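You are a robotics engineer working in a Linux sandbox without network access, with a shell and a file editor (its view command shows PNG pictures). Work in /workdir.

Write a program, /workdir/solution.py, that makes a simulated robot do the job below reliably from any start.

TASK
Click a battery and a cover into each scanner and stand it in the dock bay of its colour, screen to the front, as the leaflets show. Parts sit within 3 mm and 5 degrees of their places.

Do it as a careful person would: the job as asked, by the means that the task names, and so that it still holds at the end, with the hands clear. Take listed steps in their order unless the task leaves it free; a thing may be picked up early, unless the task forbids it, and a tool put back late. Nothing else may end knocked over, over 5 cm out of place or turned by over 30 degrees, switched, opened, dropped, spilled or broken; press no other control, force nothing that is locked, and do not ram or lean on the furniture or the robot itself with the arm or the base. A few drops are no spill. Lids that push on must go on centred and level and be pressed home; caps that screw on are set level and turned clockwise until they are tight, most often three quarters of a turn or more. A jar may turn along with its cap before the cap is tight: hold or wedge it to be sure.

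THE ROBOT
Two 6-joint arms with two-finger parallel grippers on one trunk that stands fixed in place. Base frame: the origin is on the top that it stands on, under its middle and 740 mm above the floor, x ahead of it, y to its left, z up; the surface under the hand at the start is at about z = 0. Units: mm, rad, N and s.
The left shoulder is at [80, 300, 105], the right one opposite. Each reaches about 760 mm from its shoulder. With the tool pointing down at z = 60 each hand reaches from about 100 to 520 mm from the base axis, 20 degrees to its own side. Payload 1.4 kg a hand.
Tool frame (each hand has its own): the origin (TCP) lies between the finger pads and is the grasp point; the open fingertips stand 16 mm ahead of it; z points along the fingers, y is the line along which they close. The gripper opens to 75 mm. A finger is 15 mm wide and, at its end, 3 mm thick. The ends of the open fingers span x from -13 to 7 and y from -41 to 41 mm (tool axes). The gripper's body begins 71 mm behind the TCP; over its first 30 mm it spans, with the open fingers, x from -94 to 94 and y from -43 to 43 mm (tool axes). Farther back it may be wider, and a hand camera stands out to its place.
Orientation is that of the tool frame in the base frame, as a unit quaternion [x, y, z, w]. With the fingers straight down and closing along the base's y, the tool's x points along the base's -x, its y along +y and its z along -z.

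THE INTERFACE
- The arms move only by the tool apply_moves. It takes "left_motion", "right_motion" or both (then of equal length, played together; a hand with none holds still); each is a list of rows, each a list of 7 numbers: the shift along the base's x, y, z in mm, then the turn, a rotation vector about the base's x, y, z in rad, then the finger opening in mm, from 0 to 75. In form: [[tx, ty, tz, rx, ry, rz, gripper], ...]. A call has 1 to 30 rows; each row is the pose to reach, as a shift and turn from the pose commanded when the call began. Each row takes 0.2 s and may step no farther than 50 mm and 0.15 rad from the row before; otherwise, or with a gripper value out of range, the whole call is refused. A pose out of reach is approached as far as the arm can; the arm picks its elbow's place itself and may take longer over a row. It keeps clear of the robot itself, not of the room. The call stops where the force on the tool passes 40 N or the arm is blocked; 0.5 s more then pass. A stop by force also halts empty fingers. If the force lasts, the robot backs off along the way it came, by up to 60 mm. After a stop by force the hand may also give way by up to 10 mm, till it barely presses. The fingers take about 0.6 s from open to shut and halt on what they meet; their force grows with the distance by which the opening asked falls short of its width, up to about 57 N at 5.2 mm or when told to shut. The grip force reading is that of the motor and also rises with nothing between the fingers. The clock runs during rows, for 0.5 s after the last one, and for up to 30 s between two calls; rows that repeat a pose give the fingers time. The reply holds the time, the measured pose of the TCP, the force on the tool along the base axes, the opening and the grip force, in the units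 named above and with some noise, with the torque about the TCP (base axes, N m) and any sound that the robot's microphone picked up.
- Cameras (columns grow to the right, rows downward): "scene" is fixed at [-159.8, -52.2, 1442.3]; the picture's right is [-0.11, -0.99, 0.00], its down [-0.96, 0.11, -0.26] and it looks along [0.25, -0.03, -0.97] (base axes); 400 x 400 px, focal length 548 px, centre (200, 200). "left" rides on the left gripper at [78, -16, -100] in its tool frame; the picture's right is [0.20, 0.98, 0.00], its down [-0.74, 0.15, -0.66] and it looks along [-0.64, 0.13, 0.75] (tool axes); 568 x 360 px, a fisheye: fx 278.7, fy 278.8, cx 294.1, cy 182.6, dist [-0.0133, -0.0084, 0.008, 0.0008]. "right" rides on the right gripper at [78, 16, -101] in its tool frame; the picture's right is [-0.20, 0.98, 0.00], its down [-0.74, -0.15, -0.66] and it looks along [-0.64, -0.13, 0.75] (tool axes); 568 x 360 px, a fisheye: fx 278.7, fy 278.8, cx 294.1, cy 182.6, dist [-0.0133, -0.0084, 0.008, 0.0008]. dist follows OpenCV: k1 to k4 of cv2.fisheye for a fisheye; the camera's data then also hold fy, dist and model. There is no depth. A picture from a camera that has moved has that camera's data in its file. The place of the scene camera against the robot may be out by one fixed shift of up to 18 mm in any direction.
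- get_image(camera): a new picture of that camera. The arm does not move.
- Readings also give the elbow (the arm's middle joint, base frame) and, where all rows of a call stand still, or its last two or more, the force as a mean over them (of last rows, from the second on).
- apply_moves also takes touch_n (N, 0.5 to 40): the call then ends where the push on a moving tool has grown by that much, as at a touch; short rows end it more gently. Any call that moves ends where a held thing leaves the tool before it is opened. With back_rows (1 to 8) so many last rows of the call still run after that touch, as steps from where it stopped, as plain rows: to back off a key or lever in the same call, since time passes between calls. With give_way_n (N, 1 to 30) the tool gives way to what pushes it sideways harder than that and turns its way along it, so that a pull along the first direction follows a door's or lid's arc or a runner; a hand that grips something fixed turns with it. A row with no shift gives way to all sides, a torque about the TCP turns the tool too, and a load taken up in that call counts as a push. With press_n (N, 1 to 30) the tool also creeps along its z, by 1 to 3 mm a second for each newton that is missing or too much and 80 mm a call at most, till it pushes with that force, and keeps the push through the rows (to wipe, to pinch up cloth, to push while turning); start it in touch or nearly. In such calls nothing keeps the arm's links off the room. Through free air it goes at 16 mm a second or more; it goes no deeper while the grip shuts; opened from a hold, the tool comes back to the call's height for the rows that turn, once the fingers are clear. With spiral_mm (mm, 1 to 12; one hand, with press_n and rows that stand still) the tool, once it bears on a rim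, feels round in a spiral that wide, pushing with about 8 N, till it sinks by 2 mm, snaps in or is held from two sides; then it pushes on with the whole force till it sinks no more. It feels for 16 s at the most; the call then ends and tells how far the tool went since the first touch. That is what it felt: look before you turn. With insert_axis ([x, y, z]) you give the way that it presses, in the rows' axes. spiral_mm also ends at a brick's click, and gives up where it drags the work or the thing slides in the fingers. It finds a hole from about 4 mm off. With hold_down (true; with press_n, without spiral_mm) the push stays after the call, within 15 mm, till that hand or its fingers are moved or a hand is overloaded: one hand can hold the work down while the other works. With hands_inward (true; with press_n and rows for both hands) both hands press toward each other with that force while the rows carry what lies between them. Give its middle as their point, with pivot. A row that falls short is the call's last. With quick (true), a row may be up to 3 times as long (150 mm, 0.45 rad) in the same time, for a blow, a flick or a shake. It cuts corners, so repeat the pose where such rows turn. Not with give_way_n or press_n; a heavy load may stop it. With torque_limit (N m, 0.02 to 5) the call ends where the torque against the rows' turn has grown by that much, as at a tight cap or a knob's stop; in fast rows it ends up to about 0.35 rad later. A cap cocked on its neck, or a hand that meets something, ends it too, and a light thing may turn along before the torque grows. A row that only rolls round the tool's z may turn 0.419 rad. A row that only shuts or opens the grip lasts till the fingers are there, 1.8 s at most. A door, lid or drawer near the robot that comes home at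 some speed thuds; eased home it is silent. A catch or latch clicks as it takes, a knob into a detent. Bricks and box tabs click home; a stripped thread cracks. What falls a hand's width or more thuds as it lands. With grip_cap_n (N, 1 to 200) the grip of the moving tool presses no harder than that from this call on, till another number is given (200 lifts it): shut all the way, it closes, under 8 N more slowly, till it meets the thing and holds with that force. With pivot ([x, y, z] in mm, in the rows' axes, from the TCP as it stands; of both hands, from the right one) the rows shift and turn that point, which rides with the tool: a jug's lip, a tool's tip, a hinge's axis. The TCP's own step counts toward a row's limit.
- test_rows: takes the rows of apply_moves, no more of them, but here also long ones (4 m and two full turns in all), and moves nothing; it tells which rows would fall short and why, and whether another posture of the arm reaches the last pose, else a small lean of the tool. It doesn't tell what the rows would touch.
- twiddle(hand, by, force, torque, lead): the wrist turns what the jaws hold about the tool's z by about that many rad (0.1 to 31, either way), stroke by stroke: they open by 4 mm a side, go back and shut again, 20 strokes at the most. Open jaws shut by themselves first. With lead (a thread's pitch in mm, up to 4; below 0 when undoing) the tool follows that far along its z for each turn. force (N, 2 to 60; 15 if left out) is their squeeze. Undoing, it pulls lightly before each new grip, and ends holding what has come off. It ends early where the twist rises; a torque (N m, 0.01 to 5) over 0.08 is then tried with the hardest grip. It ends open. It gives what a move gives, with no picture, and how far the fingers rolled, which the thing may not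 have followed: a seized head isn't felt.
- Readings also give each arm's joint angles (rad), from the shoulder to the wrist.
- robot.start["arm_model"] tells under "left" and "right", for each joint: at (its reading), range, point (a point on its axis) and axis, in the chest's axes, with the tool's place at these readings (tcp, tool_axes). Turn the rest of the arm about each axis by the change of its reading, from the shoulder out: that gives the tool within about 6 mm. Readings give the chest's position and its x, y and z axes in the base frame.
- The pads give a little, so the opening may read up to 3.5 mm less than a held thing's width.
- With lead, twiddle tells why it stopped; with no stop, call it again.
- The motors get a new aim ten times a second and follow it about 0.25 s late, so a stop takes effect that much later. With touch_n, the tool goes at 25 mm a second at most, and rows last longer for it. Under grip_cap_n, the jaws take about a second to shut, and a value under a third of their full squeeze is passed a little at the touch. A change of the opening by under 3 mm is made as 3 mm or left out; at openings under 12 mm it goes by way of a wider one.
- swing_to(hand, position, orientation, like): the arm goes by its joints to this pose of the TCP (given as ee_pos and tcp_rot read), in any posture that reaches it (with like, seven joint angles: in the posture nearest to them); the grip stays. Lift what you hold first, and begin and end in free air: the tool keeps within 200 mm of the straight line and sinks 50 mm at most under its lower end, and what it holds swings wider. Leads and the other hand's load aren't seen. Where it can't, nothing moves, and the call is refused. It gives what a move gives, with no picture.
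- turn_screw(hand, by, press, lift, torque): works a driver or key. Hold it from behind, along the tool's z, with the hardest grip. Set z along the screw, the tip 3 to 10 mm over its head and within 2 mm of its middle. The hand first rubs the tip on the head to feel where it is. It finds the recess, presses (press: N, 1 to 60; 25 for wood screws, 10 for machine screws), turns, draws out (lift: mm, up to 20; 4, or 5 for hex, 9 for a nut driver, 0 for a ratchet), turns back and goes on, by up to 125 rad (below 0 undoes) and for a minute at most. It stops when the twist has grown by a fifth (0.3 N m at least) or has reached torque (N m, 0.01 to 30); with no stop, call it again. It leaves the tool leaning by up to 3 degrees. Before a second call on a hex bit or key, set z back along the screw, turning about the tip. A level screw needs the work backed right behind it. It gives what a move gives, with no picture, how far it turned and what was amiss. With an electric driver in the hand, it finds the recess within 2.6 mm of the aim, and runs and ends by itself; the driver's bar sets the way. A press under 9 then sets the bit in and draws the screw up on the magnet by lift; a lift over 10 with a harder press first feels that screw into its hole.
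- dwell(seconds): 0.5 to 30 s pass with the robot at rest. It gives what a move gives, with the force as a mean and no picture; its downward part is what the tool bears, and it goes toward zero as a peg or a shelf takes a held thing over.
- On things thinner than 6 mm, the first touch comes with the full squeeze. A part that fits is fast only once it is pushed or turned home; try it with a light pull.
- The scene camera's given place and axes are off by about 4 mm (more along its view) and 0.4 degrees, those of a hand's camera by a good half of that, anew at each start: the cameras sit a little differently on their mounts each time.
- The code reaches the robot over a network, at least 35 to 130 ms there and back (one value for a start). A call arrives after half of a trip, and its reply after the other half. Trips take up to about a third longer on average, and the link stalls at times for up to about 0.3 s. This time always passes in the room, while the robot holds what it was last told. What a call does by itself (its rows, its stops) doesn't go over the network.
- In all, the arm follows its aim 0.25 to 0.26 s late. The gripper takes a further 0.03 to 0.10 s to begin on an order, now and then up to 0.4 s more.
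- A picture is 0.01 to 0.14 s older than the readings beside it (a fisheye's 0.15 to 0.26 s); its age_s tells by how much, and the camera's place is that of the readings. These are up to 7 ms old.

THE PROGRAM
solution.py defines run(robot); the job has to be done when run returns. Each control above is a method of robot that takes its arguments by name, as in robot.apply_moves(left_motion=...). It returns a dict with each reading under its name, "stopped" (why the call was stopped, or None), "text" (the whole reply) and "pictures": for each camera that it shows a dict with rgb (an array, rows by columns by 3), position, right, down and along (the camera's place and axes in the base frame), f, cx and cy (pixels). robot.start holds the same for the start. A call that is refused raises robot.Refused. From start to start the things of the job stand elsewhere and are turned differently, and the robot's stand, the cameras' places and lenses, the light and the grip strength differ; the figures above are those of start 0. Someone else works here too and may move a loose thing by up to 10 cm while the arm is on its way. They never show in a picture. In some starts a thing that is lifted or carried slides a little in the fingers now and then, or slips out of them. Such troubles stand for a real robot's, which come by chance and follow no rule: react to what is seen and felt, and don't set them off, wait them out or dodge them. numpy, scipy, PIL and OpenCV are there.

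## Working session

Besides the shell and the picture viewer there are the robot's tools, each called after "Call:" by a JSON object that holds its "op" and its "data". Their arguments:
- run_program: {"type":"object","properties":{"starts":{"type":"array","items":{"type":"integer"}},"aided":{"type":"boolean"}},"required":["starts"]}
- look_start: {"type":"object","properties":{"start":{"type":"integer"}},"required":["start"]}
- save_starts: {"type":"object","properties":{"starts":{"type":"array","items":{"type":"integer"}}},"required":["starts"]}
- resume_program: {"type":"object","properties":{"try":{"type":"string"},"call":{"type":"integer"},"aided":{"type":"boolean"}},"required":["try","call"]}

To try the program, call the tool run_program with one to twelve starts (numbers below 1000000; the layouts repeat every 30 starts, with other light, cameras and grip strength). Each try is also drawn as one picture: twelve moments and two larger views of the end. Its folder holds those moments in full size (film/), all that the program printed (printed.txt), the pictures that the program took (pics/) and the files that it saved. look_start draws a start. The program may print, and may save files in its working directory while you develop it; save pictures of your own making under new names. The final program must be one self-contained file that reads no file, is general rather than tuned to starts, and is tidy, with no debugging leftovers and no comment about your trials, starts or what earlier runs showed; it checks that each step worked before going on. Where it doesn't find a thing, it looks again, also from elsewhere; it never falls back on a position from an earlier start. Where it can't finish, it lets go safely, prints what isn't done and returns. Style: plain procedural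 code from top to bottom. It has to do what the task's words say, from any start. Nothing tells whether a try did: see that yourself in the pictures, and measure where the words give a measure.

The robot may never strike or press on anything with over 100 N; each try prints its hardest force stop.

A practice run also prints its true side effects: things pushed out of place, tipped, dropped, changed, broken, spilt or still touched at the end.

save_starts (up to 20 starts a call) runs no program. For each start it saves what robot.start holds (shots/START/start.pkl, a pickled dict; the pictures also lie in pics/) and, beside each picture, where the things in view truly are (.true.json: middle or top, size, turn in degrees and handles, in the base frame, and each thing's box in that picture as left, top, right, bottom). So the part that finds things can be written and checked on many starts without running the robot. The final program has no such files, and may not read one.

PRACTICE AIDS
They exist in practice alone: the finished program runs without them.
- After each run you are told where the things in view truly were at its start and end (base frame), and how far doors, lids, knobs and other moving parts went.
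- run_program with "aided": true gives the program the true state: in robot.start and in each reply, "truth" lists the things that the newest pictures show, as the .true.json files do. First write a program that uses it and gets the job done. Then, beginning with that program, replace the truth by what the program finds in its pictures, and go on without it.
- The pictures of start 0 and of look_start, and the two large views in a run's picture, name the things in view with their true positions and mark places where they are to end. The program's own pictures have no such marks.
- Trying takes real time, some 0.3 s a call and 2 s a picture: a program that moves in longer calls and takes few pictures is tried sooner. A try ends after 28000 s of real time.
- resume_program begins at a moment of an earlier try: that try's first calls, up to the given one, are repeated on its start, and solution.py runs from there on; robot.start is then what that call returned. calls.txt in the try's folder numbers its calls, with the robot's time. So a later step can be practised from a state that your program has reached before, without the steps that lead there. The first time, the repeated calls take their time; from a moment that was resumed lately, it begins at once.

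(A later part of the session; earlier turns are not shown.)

View /workdir/tmp/b.png

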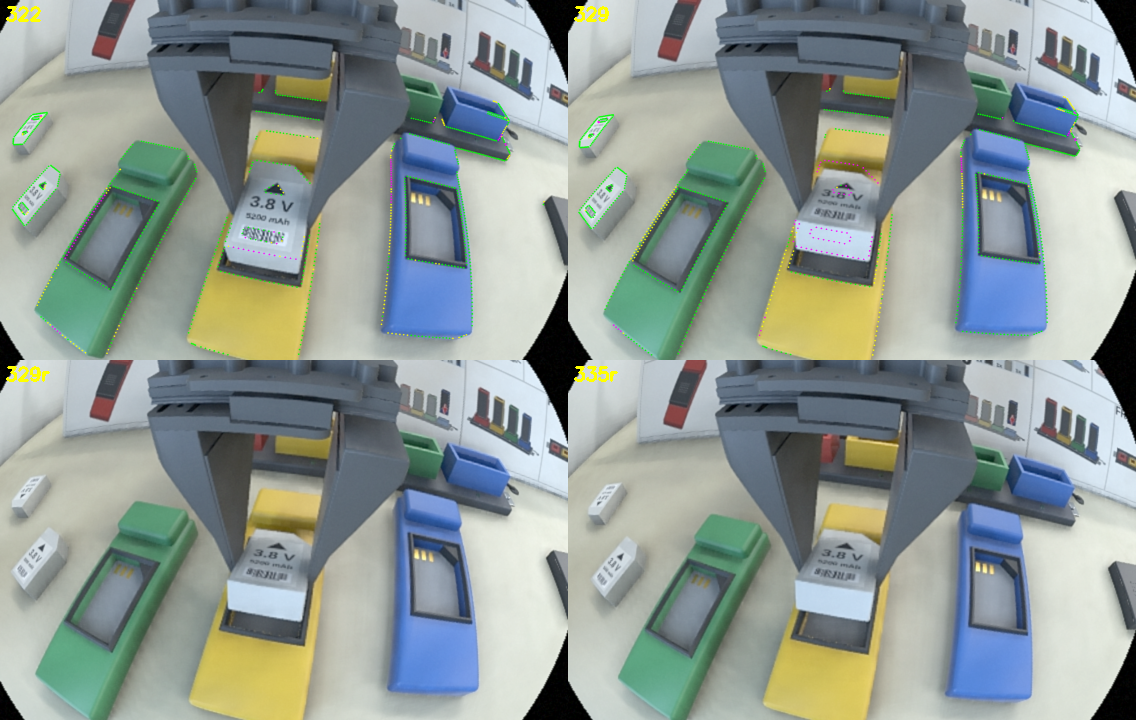

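```bash
cd /workdir && ls && wc -l src/*.py && cat dev.sh
```

```text
ba.py
ba2.py
base_x.py
cam.py
dev.sh
dev_log.py
dev_survey.py
dev_x.py
dev_x5.py
dev_x6.py
dev_x9.py
ed.py
fba.py
fr.py
fr2.py
kerr.py
kin.py
lg.sh
mont.py
off.py
out.txt
pics
runs
selfc.py
sh.py
shots
sn.py
solution.py
src
start0
tmp
tr.sh
vis.py
x1.py
x2.py
x3.py
x4.py
  108 src/10_head.py
  479 src/20_arm.py
  245 src/30_cam.py
  457 src/40_look.py
  193 src/50_plan.py
  413 src/60_act.py
  156 src/70_job.py
 2051 total
#!/bin/bash
# dev.sh [run call [span]]
cd /workdir; cat src/*.py dev_log.py $X > solution.py
[ -n "$1" ] && echo "RESUME = ('$1', $2); SPAN = ${3:-9999}" >> solution.py
python3 -c "import ast;ast.parse(open('/workdir/solution.py').read())"
```

```bash
cd /workdir && cat src/10_head.py src/20_arm.py
```

```text
"""Clicks a battery and a cover into each scanner and stands it in the dock bay of its colour.

The hand cameras find every part by fitting its outline to the picture. The same fits correct the arms' joint
readings. Each scanner is brought to where both hands reach, gets its battery and its cover there, is passed from one
hand to the other so that it is held from the screen side, and is lowered into its bay.

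Units are mm, rad and N. A pose is a 4 x 4 matrix. A part's own frame stands in the middle of its underside as it lies
on the table, with x across it, y toward its head and z up.
"""
from functools import lru_cache
from itertools import product

import cv2
import numpy as np
from scipy.spatial import ConvexHull
from scipy.spatial.transform import Rotation

HANDS = ("left", "right")
SIDE = {"left": 1, "right": -1}
OTHER = {"left": "right", "right": "left"}
COLOURS = ("red", "yellow", "green", "blue")

SIZE = {"scanner": (56, 150, 28), "battery": (36, 56, 18), "cover": (52, 72, 13.5)}
SEAT = {"battery": 10.0, "cover": 18.0}
TIP_HEIGHT = {"scanner": 4.0, "battery": 12.5, "cover": 3.0}
PADS, TIPS, FOOT = (0, 0, 12), (0, 0, 16.5), (0, -74.8, 9)
BAY_PITCH, BAY_TOP, BAY_FLOOR = 87.3, 39.6, 12.0

PAINT = {"table": (170, 160, 135), "red": (150, 50, 48), "yellow": (165, 135, 35), "green": (50, 120, 70),
         "blue": (55, 90, 165), "black": (58, 58, 62), "grey": (165, 165, 168), "shade": (130, 130, 130),
         "print": (105, 105, 108), "orange": (200, 120, 50), "finger": (60, 60, 65), "blind": (60, 60, 65)}
PAINT.update({"lit " + name: np.multiply(PAINT[name], 1.5) for name in COLOURS})

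JOINTS = [0, 1, 3, 4, 5, 6]
PLAY = np.array([0.006, 0.014, 0.014, 0.012, 0.011, 0.011])
LASH = np.full(6, 0.002)
STIFFNESS = np.array([80, 80, 80, 10, 10, 10]) * 1000.0
JITTER = 0.002
MISREAD = np.radians([0.7, 0.7, 0.9, 2.2, 2.2, 3.0])
SLOP = np.radians([0.18, 0.15, 0.2, 0.25, 0.25, 0.2])
SLOTS = 40
PRESS = 26
WEIGHT = 2.3

arms = {}
things = []
world = {}


class Trouble(Exception):
    """A step did not work out."""


# ---------------------------------------------------------------- poses

def turn(vector):
    return Rotation.from_rotvec(vector).as_matrix()


def frame(rotation, place):
    rotation, place = np.asarray(rotation, float), np.asarray(place, float)
    pose = np.zeros(np.broadcast_shapes(rotation.shape[:-2], place.shape[:-1]) + (4, 4))
    pose[..., :3, :3], pose[..., :3, 3], pose[..., 3, 3] = rotation, place, 1
    return pose


def shift(x=0.0, y=0.0, z=0.0):
    return frame(np.eye(3), [x, y, z])


def flat(x, y, yaw):
    return frame(turn([0, 0, yaw]), [x, y, 0])


def yaw_of(pose):
    return np.arctan2(pose[1, 0], pose[0, 0])


def twist(six):
    return frame(turn(six[3:]), six[:3])


def untwist(pose):
    return np.r_[pose[:3, 3], Rotation.from_matrix(pose[:3, :3]).as_rotvec()]


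def inverse(pose):
    return np.linalg.inv(pose)


def apply(pose, points):
    return np.asarray(points, float) @ np.swapaxes(pose[..., :3, :3], -1, -2) + pose[..., None, :3, 3]


def pointing(place, yaw=0.0, tilt=0.0):
    """Tool pose that points down, tilted toward where its camera looks and then turned about the vertical."""
    return frame(turn([0, 0, yaw]) @ turn([0, -tilt, 0]) @ np.diag([-1.0, 1, -1]), place)


def distance(first, second):
    """How far two poses differ, in mm at the ends of a small part."""
    return np.linalg.norm(untwist(inverse(first) @ second) * [1, 1, 1, 30, 30, 30])


def apart(first, second):
    return np.linalg.norm(first[:2, 3] - second[:2, 3])


# ---------------------------------------------------------------- arms

def ask(control, **arguments):
    """Calls the robot, and counts the clicks that it hears."""
    try:
        reply = getattr(world["robot"], control)(**arguments)
    except world["robot"].Refused as refusal:
        raise Trouble("the robot refused: %s" % refusal)
    heard = reply["text"].partition("heard:")[2]
    world["clicks"] += "snap" in heard or "click" in heard
    return reply


def set_up_arm(hand, start):
    model = start["arm_model"][hand]
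    chest = frame(np.transpose(start["chest axes"]), start["chest position"])
    axis = np.array(model["axis"])[JOINTS] @ chest[:3, :3].T
    tool = frame(Rotation.from_matrix(np.transpose(model["tool_axes"])).as_matrix(), model["tcp"])
    arm = arms[hand] = {
        "at": np.array(model["at"])[JOINTS], "range": np.array(model["range"])[JOINTS],
        "point": apply(chest, np.array(model["point"])[JOINTS]), "axis": axis / np.linalg.norm(axis, axis=1)[:, None],
        "tool": chest @ tool, "first": 15 * HANDS.index(hand), "bias": np.zeros(15), "play": np.zeros(6), "lag": np.zeros(6),
        "opening": 75.0, "gap": start[hand + "_finger_gap"], "held": None}
    arm["square"] = arm["at"] * [0, 1, 1, 1, 0, 0] + [0, 0, 0, 0, np.pi / 2, 0]
    arm["q"] = read_joints(hand, read_pose(hand, start))
    arm["stated mount"] = arm["mount"] = inverse(read_pose(hand, start)) @ camera_pose(start["pictures"][hand])
    arm["mount spread"] = np.diag(np.square([2, 2, 2, 0.003, 0.003, 0.003]))
    causes = np.diag(np.r_[MISREAD, SLOP, 2.5, 2.5, 2.5])
    causes[12:, :6] = -jacobian(hand, arm["q"])[:3] * MISREAD
    world["spread"][arm["first"]:, arm["first"]:][:15, :15] = causes @ causes.T
    tools, points, axes = chain(hand, arm["square"])
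    arm["plane"] = tools[0], points[0], axes[0]


def read_pose(hand, reply):
    return frame(Rotation.from_quat(reply[hand + "_tcp_rot"]).as_matrix(), reply[hand + "_ee_pos"])


def standing(hand):
    """How far the whole arm stands from where its readings put it."""
    return shift(*arms[hand]["bias"][12:])


def read_joints(hand, pose):
    return joints_for(hand, standing(hand) @ pose, exact=True)


def chain(hand, q):
    """Tool poses, points on the joints and joint axes for rows of joint angles."""
    arm, q = arms[hand], np.atleast_2d(q)
    pose, points, axes = np.tile(standing(hand), (len(q), 1, 1)), [], []
    for j, (point, axis) in enumerate(zip(arm["point"], arm["axis"])):
        points.append(pose[:, :3, :3] @ point + pose[:, :3, 3])
        axes.append(pose[:, :3, :3] @ axis)
        rotation = turn(np.outer(q[:, j] - arm["at"][j], axis))
        pose = pose @ frame(rotation, point - rotation @ point)
    return pose @ arm["tool"], np.stack(points, 1), np.stack(axes, 1)


def jacobian(hand, q, place=None):
    """How a point that rides on the tool shifts, and how it turns, with each joint."""
    tools, points, axes = chain(hand, q)
    place = tools[0, :3, 3] if place is None else place
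    return np.vstack([np.cross(axes[0], place - points[0]).T, axes[0].T])


def joints_for(hand, poses, exact=False):
    """Joint angles, elbow up, for one tool pose or many; nan where the arm is too short."""
    arm = arms[hand]
    tool, point, axis = arm["plane"] if "plane" in arm else [part[0] for part in chain(hand, arm["square"])]
    wrist = point[4] + axis[4] * ((point[5] - point[4]) @ axis[4])
    motion = inverse(standing(hand)) @ np.reshape(poses, (-1, 4, 4)) @ inverse(tool)
    reach = apply(motion, [wrist])[:, 0] - point[0]
    bearing = np.arctan2(reach[:, 1], reach[:, 0])
    lean = Rotation.from_matrix(tool[:3, :3] @ np.diag([-1.0, 1, -1]))
    rest = Rotation.from_rotvec(np.outer(-bearing, [0, 0, 1])) * Rotation.from_matrix(motion[:, :3, :3])
    pitch, sway, roll = (lean.inv() * rest * lean).as_euler("YXZ").T
    shoulder, elbow, knuckle, wrist = [complex(*(p - point[0])[::2]) for p in (point[1], point[2], point[3], wrist)]
    aim = np.hypot(reach[:, 0], reach[:, 1]) + 1j * reach[:, 2] - (wrist - knuckle) * np.exp(-1j * pitch) - shoulder
    upper, lower = elbow - shoulder, knuckle - elbow
    cosine = (abs(upper) ** 2 + abs(aim) ** 2 - abs(lower) ** 2) / (2 * abs(upper) * abs(aim))
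    raised = abs(upper) * np.exp(1j * (np.angle(aim) + np.arccos(np.clip(cosine, -1, 1))))
    first, second = np.angle(upper / raised), np.angle(lower / (aim - raised))
    q = arm["square"] + np.c_[bearing * np.sign(axis[0, 2]), first, second - first, pitch - second,
                              sway * np.sign(axis[4, 0]), roll * np.sign(axis[5, 2])]
    q[np.abs(cosine) > 1] = np.nan
    if np.ndim(poses) > 2:
        return q
    if exact and not np.isnan(q).any():
        now = chain(hand, q)[0][0]
        miss = np.r_[poses[:3, 3] - now[:3, 3], untwist(poses @ inverse(now))[3:]]
        q += np.linalg.lstsq(jacobian(hand, q), miss, rcond=1e-6)[0]
    return q[0]


def offset(hand):
    """What has to be added to the joint readings to give the true angles."""
    return arms[hand]["bias"][:6] + arms[hand]["bias"][6:12] - arms[hand]["lag"]


def true_joints(hand):
    return arms[hand]["q"] + offset(hand)


def tool_pose(hand):
    return chain(hand, true_joints(hand))[0][0]


def joint_room(hand, q):
    """How far true joint angles stay from the nearest stop."""
    low, high = arms[hand]["range"].T + offset(hand)
    return np.nan_to_num(np.minimum(q - low, high - q).min(-1), nan=-1.0)


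# ---------------------------------------------------------------- clearance

def hand_balls(hand, opening):
    """Balls (x, y, z, radius) in the tool frame that fill the hand. The first eight are the fingers' ends."""
    ends = [(5, 1.5, 14, 2), (-5, 1.5, 14, 2), (4, 2.5, 4, 3), (-14, 2, 4, 3)]
    finger = [(3, 3.5, -9, 4), (-10, 3, -6, 4), (-23, 2, -8, 4), (0, 6, -26, 7), (-36, 3, -26, 7), (-4, 11, -48, 12),
              (-30, 8, -48, 11), (-58, 6, -48, 10), (-88, 11, -62, 13), (-4, 11, -64, 13), (-46, 11, -64, 13)]
    balls = [(x, s * (opening / 2 + y), z, r) for part in (ends, finger) for s in (-1, 1) for x, y, z, r in part]
    balls += [(x, y, -80, 15) for x in (-15, -78) for y in (-32, 0, 32)]
    balls += [(80, -16 * SIDE[hand], -100, 15), (83, -19 * SIDE[hand], -111, 15), (52, -12 * SIDE[hand], -106, 9), (20, -8 * SIDE[hand], -110, 9)]
    return np.array(balls + [(-45, 0, z, 33) for z in (-100, -135, -170, -205)], float)


def arm_balls(hand, q, opening):
    """Centres (rows of q, balls, 3) and radii of the balls that fill the hand and then the forearm."""
    tools, points, _ = chain(hand, q)
    balls = hand_balls(hand, opening)
    links = [points[:, 4]] + [points[:, 2] + (points[:, 3] - points[:, 2]) * t for t in np.linspace(1, 0, 6)]
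    centres = np.concatenate([apply(tools, balls[:, :3]), np.stack(links, 1)], 1)
    return centres, np.r_[balls[:, 3], [38] * 7], tools, points


def load_balls(kind):
    """Balls that fill a part, in its own frame."""
    width, length, height = SIZE[kind]
    r = height / 2 if kind != "scanner" else 9
    balls = [(x, y, r, r) for x in np.linspace(r - width / 2, width / 2 - r, 3)
             for y in np.linspace(r - length / 2, length / 2 - r, int(length / 16) + 1)]
    if kind == "scanner":
        balls += [(x, y, 22, 10) for x in (-17, 17) for y in (-27, 0, 27, 62)]
    return np.array(balls, float)


def boxes(thing):
    """Middles and half sizes of the boxes that fill a thing, in its own frame."""
    if thing["kind"] == "dock":
        return [((0, 0, 6), (200, 35, 6)), ((0, 0, 20), (168, 18, 20))]
    if thing["kind"] == "scanner":
        back = [((0, 0, 16), (26, 36, 16))] if thing.get("battery") else []
        return [((0, 0, 9.5), (28, 75, 9.5)), ((0, 60, 14), (26, 15, 14))] + back
    half = np.divide(SIZE[thing["kind"]], 2)
    return [((0, 0, half[2]), half)]


def blocks(skip=()):
    """Pose of the middle and half size of the boxes that fill all that stands on the table."""
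    found = [(shift(*foot_of(hand)), np.array([36, 100, 6])) for hand in HANDS]
    for thing in things:
        if not thing["hand"] and not thing["lost"] and not any(thing is other for other in skip):
            found += [(thing["pose"] @ shift(*middle), np.array(half)) for middle, half in boxes(thing)]
    return found


def block_distance(points, pose, half):
    out = np.abs(apply(inverse(pose), points)) - half
    return np.linalg.norm(np.maximum(out, 0), axis=-1) + np.minimum(out.max(-1), 0)


def line_distance(points, first, last):
    first, last = np.asarray(first, float)[..., None, :], np.asarray(last, float)[..., None, :]
    along = np.clip(((points - first) * (last - first)).sum(-1) / ((last - first) ** 2).sum(-1), 0, 1)
    return np.linalg.norm(points - first - along[..., None] * (last - first), axis=-1)


def leaflet_distance(points):
    """Distance from the leaflets, which lean back behind the dock."""
    dock = find("dock")
    foot = dock["pose"][0, 3] + 25 if dock else 440
    return np.maximum((foot + 0.36 * points[..., 2] - points[..., 0]) * 0.94, points[..., 2] - 275)


def wall_y():
    """How far left the arms may go: the bench stands against a wall."""
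    dock = find("dock")
    return max(dock["pose"][1, 3] + 570, 415) if dock else 415


def trunk_distance(points):
    return np.minimum(line_distance(points, [0, 0, -40], [0, 0, 35]) - 57, line_distance(points, [0, 0, 0], [0, 0, 700]) - 24)


def foot_of(hand):
    """The middle of the plate on which an arm stands."""
    return arms[hand]["point"][0] * [1, 1, 0]


def own_room(hand, q):
    """For rows of true joint angles, the least room between the hand and the arms' bases, its upper arm and the trunk.

    The robot itself keeps clear of these, but goes by its readings and by the open hand.
    """
    balls, rooms = hand_balls(hand, 75), []
    for angles, spare in ((q, 14), (q - offset(hand), 8)):
        tools, points, _ = chain(hand, angles)
        centres = apply(tools, balls[:, :3])
        gaps = [line_distance(centres, points[:, 1], points[:, 2]) - 47, trunk_distance(centres)]
        gaps += [np.linalg.norm(centres - joint, axis=-1) - 51 for joint in (points[:, 1:2] - [0, 0, 4], foot_of(OTHER[hand]) + [10, 0, 100])]
        gaps += [block_distance(centres, standing(name) @ shift(*foot_of(name)), [42, 97, 63]) for name in HANDS]
        rooms.append((np.min(gaps, 0) - balls[:, 3]).min(1) + spare)
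    return np.minimum(*rooms)


def clearance(hand, q, opening, load=None, skip=(), partner=True):
    """Least room round the arm, and round a load (kind, pose in the tool frame), for rows of true joint angles."""
    centres, radii, tools, _ = arm_balls(hand, q, opening)
    room = np.minimum((centres[:, 8:, 2] - radii[8:]).min(1), own_room(hand, q))
    if load:
        balls = load_balls(load[0])
        carried = apply(tools @ load[1], balls[:, :3])
        aside = np.minimum(block_distance(carried, shift(*foot_of(hand)), [45, 97, 110]), carried[..., 2])
        room = np.minimum(room, (aside - balls[:, 3]).min(1))
        centres, radii = np.concatenate([centres, carried], 1), np.r_[radii, balls[:, 3]]
    gaps = [trunk_distance(centres), leaflet_distance(centres), wall_y() - centres[..., 1]]
    gaps += [block_distance(centres, pose, half) for pose, half in blocks(skip)]
    if partner:
        others, sizes, _, joints = arm_balls(OTHER[hand], true_joints(OTHER[hand]), arms[OTHER[hand]]["gap"])
        others, held = others[0], arms[OTHER[hand]]["held"]
        if held:
            balls = load_balls(held["kind"])
            others, sizes = np.vstack([others, apply(held["pose"], balls[:, :3])]), np.r_[sizes, balls[:, 3]]
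        gaps.append((np.linalg.norm(centres[:, :, None] - others, axis=-1) - sizes).min(-1))
        gaps.append(line_distance(centres, joints[0, 1], joints[0, 2]) - 45)
    return np.minimum(room, (np.min(gaps, 0) - radii).min(1))


def load_of(hand):
    held = arms[hand]["held"]
    return held and (held["kind"], held["grip"])


# ---------------------------------------------------------------- motion

def fade(hand, keep):
    """Lets go of a share of what is known about how the joints give."""
    rows = arms[hand]["first"] + 6 + np.arange(6)
    arms[hand]["bias"][6:12] *= keep
    world["spread"][rows] *= keep[:, None]
    world["spread"][:, rows] *= keep
    world["spread"][rows, rows] += (1 - keep ** 2) * SLOP ** 2


def note_joints(hand, q, commanded=0.0, plan=None):
    """Takes in a new reading. Tracks how far each joint's aim leads its motor, and its link lags behind that."""
    arm = arms[hand]
    if np.isnan(q).any():
        return
    moved, run = q - arm["q"], np.zeros(6)
    track = q if plan is None else plan + np.linspace(0, 1, len(plan) + 1)[1:, None] * (q - plan[-1])
    for step in np.diff(np.vstack([arm["q"], track]), axis=0):
        arm["lag"], run = np.clip(arm["lag"] + step, -LASH, LASH), np.clip(run + step / 0.02, -1, 1)
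    arm["q"], arm["play"] = q, arm["play"] + commanded - moved
    if plan is not None:
        arm["play"] += run ** 2 * np.clip(np.sign(run) * PLAY - arm["play"], -PLAY, PLAY)
    fade(hand, np.exp(-np.linalg.norm(moved) / 0.4 - np.minimum(np.abs(moved), 0.005) * 20))
    if arm["held"]:
        arm["held"]["pose"] = tool_pose(hand) @ arm["held"]["grip"]


def rows_for(hand, aims):
    """Rows of apply_moves that take the joints' aims through these values."""
    arm = arms[hand]
    tools = chain(hand, np.vstack([arm["q"] + arm["play"], aims]))[0]
    turns = Rotation.from_matrix(tools[:, :3, :3] @ tools[0, :3, :3].T).as_rotvec()
    for last, spin in zip(turns, turns[1:]):
        if np.linalg.norm(spin - last) > np.pi:
            spin *= 1 - 2 * np.pi / np.linalg.norm(spin)
    return np.c_[tools[:, :3, 3] - tools[0, :3, 3], turns, np.full(len(turns), arm["opening"])][1:].tolist()


def strides(hand, path):
    """How far the tool shifts, and how far it turns, from each row of joint angles to the next."""
    tools = chain(hand, path)[0]
    turned = Rotation.from_matrix(tools[1:, :3, :3] @ np.swapaxes(tools[:-1, :3, :3], 1, 2)).magnitude()
    return np.array([np.linalg.norm(np.diff(tools[:, :3, 3], axis=0), axis=1), turned])


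def command(hand, aims, plan=None):
    """One call of apply_moves. plan holds where the motors are expected on the way, if they move freely."""
    arm = arms[hand]
    before = arm["q"] + arm["play"]
    aims = np.vstack([before, aims])
    long = np.flatnonzero(np.maximum(*strides(hand, aims) / [[47], [0.14]]) > 1)
    aims = np.insert(aims, long + 1, (aims[long] + aims[long + 1]) / 2, axis=0)[1:]
    reply = ask("apply_moves", **{hand + "_motion": rows_for(hand, aims)})
    short = "out of reach" in reply["text"]
    note_joints(hand, read_joints(hand, read_pose(hand, reply)), aims[-1] - before, None if reply["stopped"] or short else plan)
    arm["gap"], arm["force"] = reply[hand + "_finger_gap"], np.array(reply[hand + "_contact_force"])
    if short and np.abs(arm["play"]).max() > 0.04:
        reply["stopped"] = reply["stopped"] or "the pose is out of reach"
    if reply["stopped"]:
        arm["play"] = np.zeros(6)
    if arm["held"] and arm["gap"] < arm["held"]["width"] - 12:
        reply["stopped"] = "the %s slipped out of the fingers" % arm["held"]["kind"]
        lose(arm["held"])
    return reply


def relax(hand):
    """Takes back any push."""
    arm = arms[hand]
    spare = arm["play"] - np.clip(arm["play"], -PLAY, PLAY)
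    if (np.abs(spare) > PLAY).any():
        steps = np.linspace(0, 1, int(np.abs(spare).max() / 0.025) + 2)[1:, None]
        fade(hand, np.full(6, 1 - min(1, np.abs(spare).max() / 0.08)))
        command(hand, arm["q"] + arm["play"] - steps * spare)


def follow(hand, path, speed=40.0, rest=2, free=True):
    """Runs along rows of true joint angles, at this many mm a row. Each aim leads its joint by friction and backlash."""
    arm = arms[hand]
    relax(hand)
    path = np.vstack([true_joints(hand), path])
    length = np.r_[0, np.cumsum(np.maximum(*strides(hand, path) / [[speed], [min(0.1, speed / 250)]]) + 1e-6)]
    steps = np.linspace(0, length[-1], int(np.ceil(length[-1])) + 1)
    path = np.transpose([np.interp(steps, length, column) for column in path.T]) - offset(hand)
    reply, lead, lag, motors, aims = None, arm["play"], arm["lag"], [], []
    for last, q in zip(path, path[1:]):
        share, way = np.clip(np.abs(q - last) / 0.002, 0, 1), np.sign(q - last)
        lead, lag = lead + share * (way * PLAY - lead), lag + share * (way * LASH - lag)
        motors.append(q + lag - arm["lag"])
        aims.append(motors[-1] + lead)
    for some in np.array_split(np.arange(len(aims)), len(aims) // 24 + 1):
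        some = np.r_[some, [-1] * rest] if some[-1] == len(aims) - 1 else some
        reply = command(hand, np.array(aims)[some], np.array(motors)[some] if free else None)
        if reply["stopped"]:
            break
    return reply


def straight(hand, first, last, step=12.0):
    """True joint angles along the straight line between two tool poses, without the first."""
    spin = untwist(last @ inverse(first))[3:]
    count = int(max(np.linalg.norm(last[:3, 3] - first[:3, 3]) / step, np.linalg.norm(spin) / 0.1)) + 1
    t = np.linspace(0, 1, count + 1)[1:, None]
    q = joints_for(hand, frame(turn(t * spin) @ first[:3, :3], first[:3, 3] + t * (last[:3, 3] - first[:3, 3])))
    q[-1] = joints_for(hand, last, exact=True)
    return q


def checked(reply):
    if reply["stopped"]:
        raise Trouble("the move was stopped: " + reply["stopped"])
    return reply


def slide(hand, goal, speed=12.0, free=True):
    """Goes straight to a tool pose nearby."""
    path = straight(hand, tool_pose(hand), goal, step=5.0)
    if joint_room(hand, path).min() < min(0.015, joint_room(hand, true_joints(hand)) - 0.002):
        raise Trouble("a pose is out of reach")
    return follow(hand, path, speed, free=free)


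def miss_of(hand, goal, point):
    """How far a point of the tool, and the tool's turn, are from where a pose puts them."""
    here = tool_pose(hand)
    return np.r_[apply(goal, [point])[0] - apply(here, [point])[0], untwist(goal @ inverse(here))[3:]]


def nudge(hand, goal, within, point, matters):
    """Works toward a pose nearby. Joints stick and slip, so it moves only those that are worth their jitter."""
    arm = arms[hand]
    choices = np.array(list(product((0, 1), repeat=6)))[1:]
    loose = np.outer([-0.8, 0.8], PLAY)
    for _ in range(6):
        miss, before = matters * miss_of(hand, goal, point), arm["q"]
        if np.linalg.norm(miss) < within:
            return
        if np.abs(arm["play"]).max() > 0.06:
            raise Trouble("the %s arm is held up" % hand)
        rates = matters[:, None] * jacobian(hand, true_joints(hand), apply(tool_pose(hand), [point])[0])
        steps = np.linalg.pinv(rates * choices[:, None], 1e-6) @ miss
        best = (np.square(steps @ rates.T - miss).sum(1) + choices @ np.square(JITTER * rates).sum(0)).argmin()
        way = np.sign(steps[best]) * choices[best]
        side = (way > 0).astype(int), np.arange(6)
        loose = np.array([np.minimum(loose[0], arm["play"]), np.maximum(loose[1], arm["play"])])
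        leads = np.where(way, steps[best] + loose[side] + way * LASH - arm["lag"], 0.4 * arm["play"] + 0.6 * loose.mean(0))
        checked(command(hand, [before + leads] * 2))
        stuck = (arm["q"] - before) * way < JITTER / 2
        loose[side] = np.where(way, arm["play"] + way * JITTER * stuck, loose[side])


def push(hand, goal, force):
    """Adds a downward force at the fingertips, and steers them toward a tool pose meanwhile."""
    arm, q = arms[hand], true_joints(hand)
    step = -jacobian(hand, q, apply(tool_pose(hand), [TIPS])[0])[2] * force / STIFFNESS
    bending = arm["first"] + 6 + np.arange(6)
    world["spread"][bending, bending] += np.square(0.2 * step)
    step += 0.7 * (joints_for(hand, shift(z=tool_pose(hand)[2, 3] - goal[2, 3]) @ goal, exact=True) - q)
    return command(hand, arm["q"] + arm["play"] + np.outer([0.25, 0.5, 0.75, 1, 1], np.nan_to_num(step)))


def swing(first, last):
    count = int(np.abs(last - first).max() / 0.035) + 1
    return first + np.linspace(0, 1, count + 1)[1:, None] * (last - first)


def ways(hand, goal):
    """Paths to a tool pose, the plainest first: up, across by the joints, and down."""
    here, q = tool_pose(hand), true_joints(hand)
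    middle = np.array([0, 0.1, 1.25, 1.1, np.pi / 2, 0])
    for height in (0, 85, 110, 140, 190)[int(apart(here, goal) > 80):]:
        ends = [shift(z=max(0, height - pose[2, 3])) @ pose for pose in (here, goal)]
        up, down = straight(hand, here, ends[0]), straight(hand, goal, ends[1])[::-1]
        up, down = np.vstack([q, up]), np.vstack([down, joints_for(hand, goal, exact=True)])
        up = up[np.minimum.accumulate(joint_room(hand, up)) > min(0.03, joint_room(hand, q) - 0.001)]
        down = down[np.minimum.accumulate(joint_room(hand, down[::-1]))[::-1] > 0.01]
        if not len(up) or not len(down):
            continue
        yield np.vstack([up, swing(up[-1], down[0]), down])
        across = straight(hand, chain(hand, up[-1])[0][0], chain(hand, down[0])[0][0])
        if joint_room(hand, across).min() > 0.02 and np.abs(np.diff(np.vstack([up[-1], across]), axis=0)).max() < 0.3:
            yield np.vstack([up, across, down])
        for share in (0.5, 0.0, 1.0) if height > 110 else ():
            between = up[-1] + share * (down[0] - up[-1])
            via = np.r_[between[0], middle[1:5], between[5]]
            yield np.vstack([up, swing(up[-1], via), swing(via, down[0]), down])


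def plan_way(hand, goal, skip=()):
    """The first path that keeps clear of everything and that the robot accepts, or None.

    A path may begin and end with little room, but should soon gain more.
    """
    tight = []
    for path in ways(hand, goal):
        room = clearance(hand, path, max(arms[hand]["gap"], arms[hand]["opening"]), load_of(hand), skip)
        places = chain(hand, path)[0][:, :3, 3]
        if places[:, 2].min() < min(places[0, 2], places[-1, 2], 60) - 3:
            continue
        need = np.min([room[end] - 1.5 + 0.1 * np.linalg.norm(places - places[end], axis=1) for end in (0, -1)], 0)
        if (room >= np.minimum(need, 14)).all():
            if accepted(hand, path):
                return path
        elif (room >= np.minimum(need, 6)).all():
            tight.append((np.minimum(room - np.minimum(need, 14), 0).sum(), path))
    return next((path for _, path in sorted(tight, key=lambda way: -way[0])[:4] if accepted(hand, path)), None)


def accepted(hand, path):
    aims = path[np.linspace(0, len(path) - 1, min(len(path), 24)).round().astype(int)] - offset(hand)
    reply = ask("test_rows", **{hand + "_motion": rows_for(hand, aims)})
    return not any("fall short" in key for key in reply)


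def run_along(hand, path):
    if path is None:
        raise Trouble("no clear way for the %s hand" % hand)
    checked(follow(hand, path, 26.0 if arms[hand]["held"] else 38.0))


def set_fingers(hand, opening):
    arm = arms[hand]
    arm["opening"] = float(opening)
    return command(hand, [arm["q"] + arm["play"]] * 4)


def all_of(kind, colour=None):
    return [thing for thing in things if (thing["kind"], thing["colour"]) == (kind, colour)]


def find(kind, colour=None):
    return next(iter(all_of(kind, colour)), None)
```

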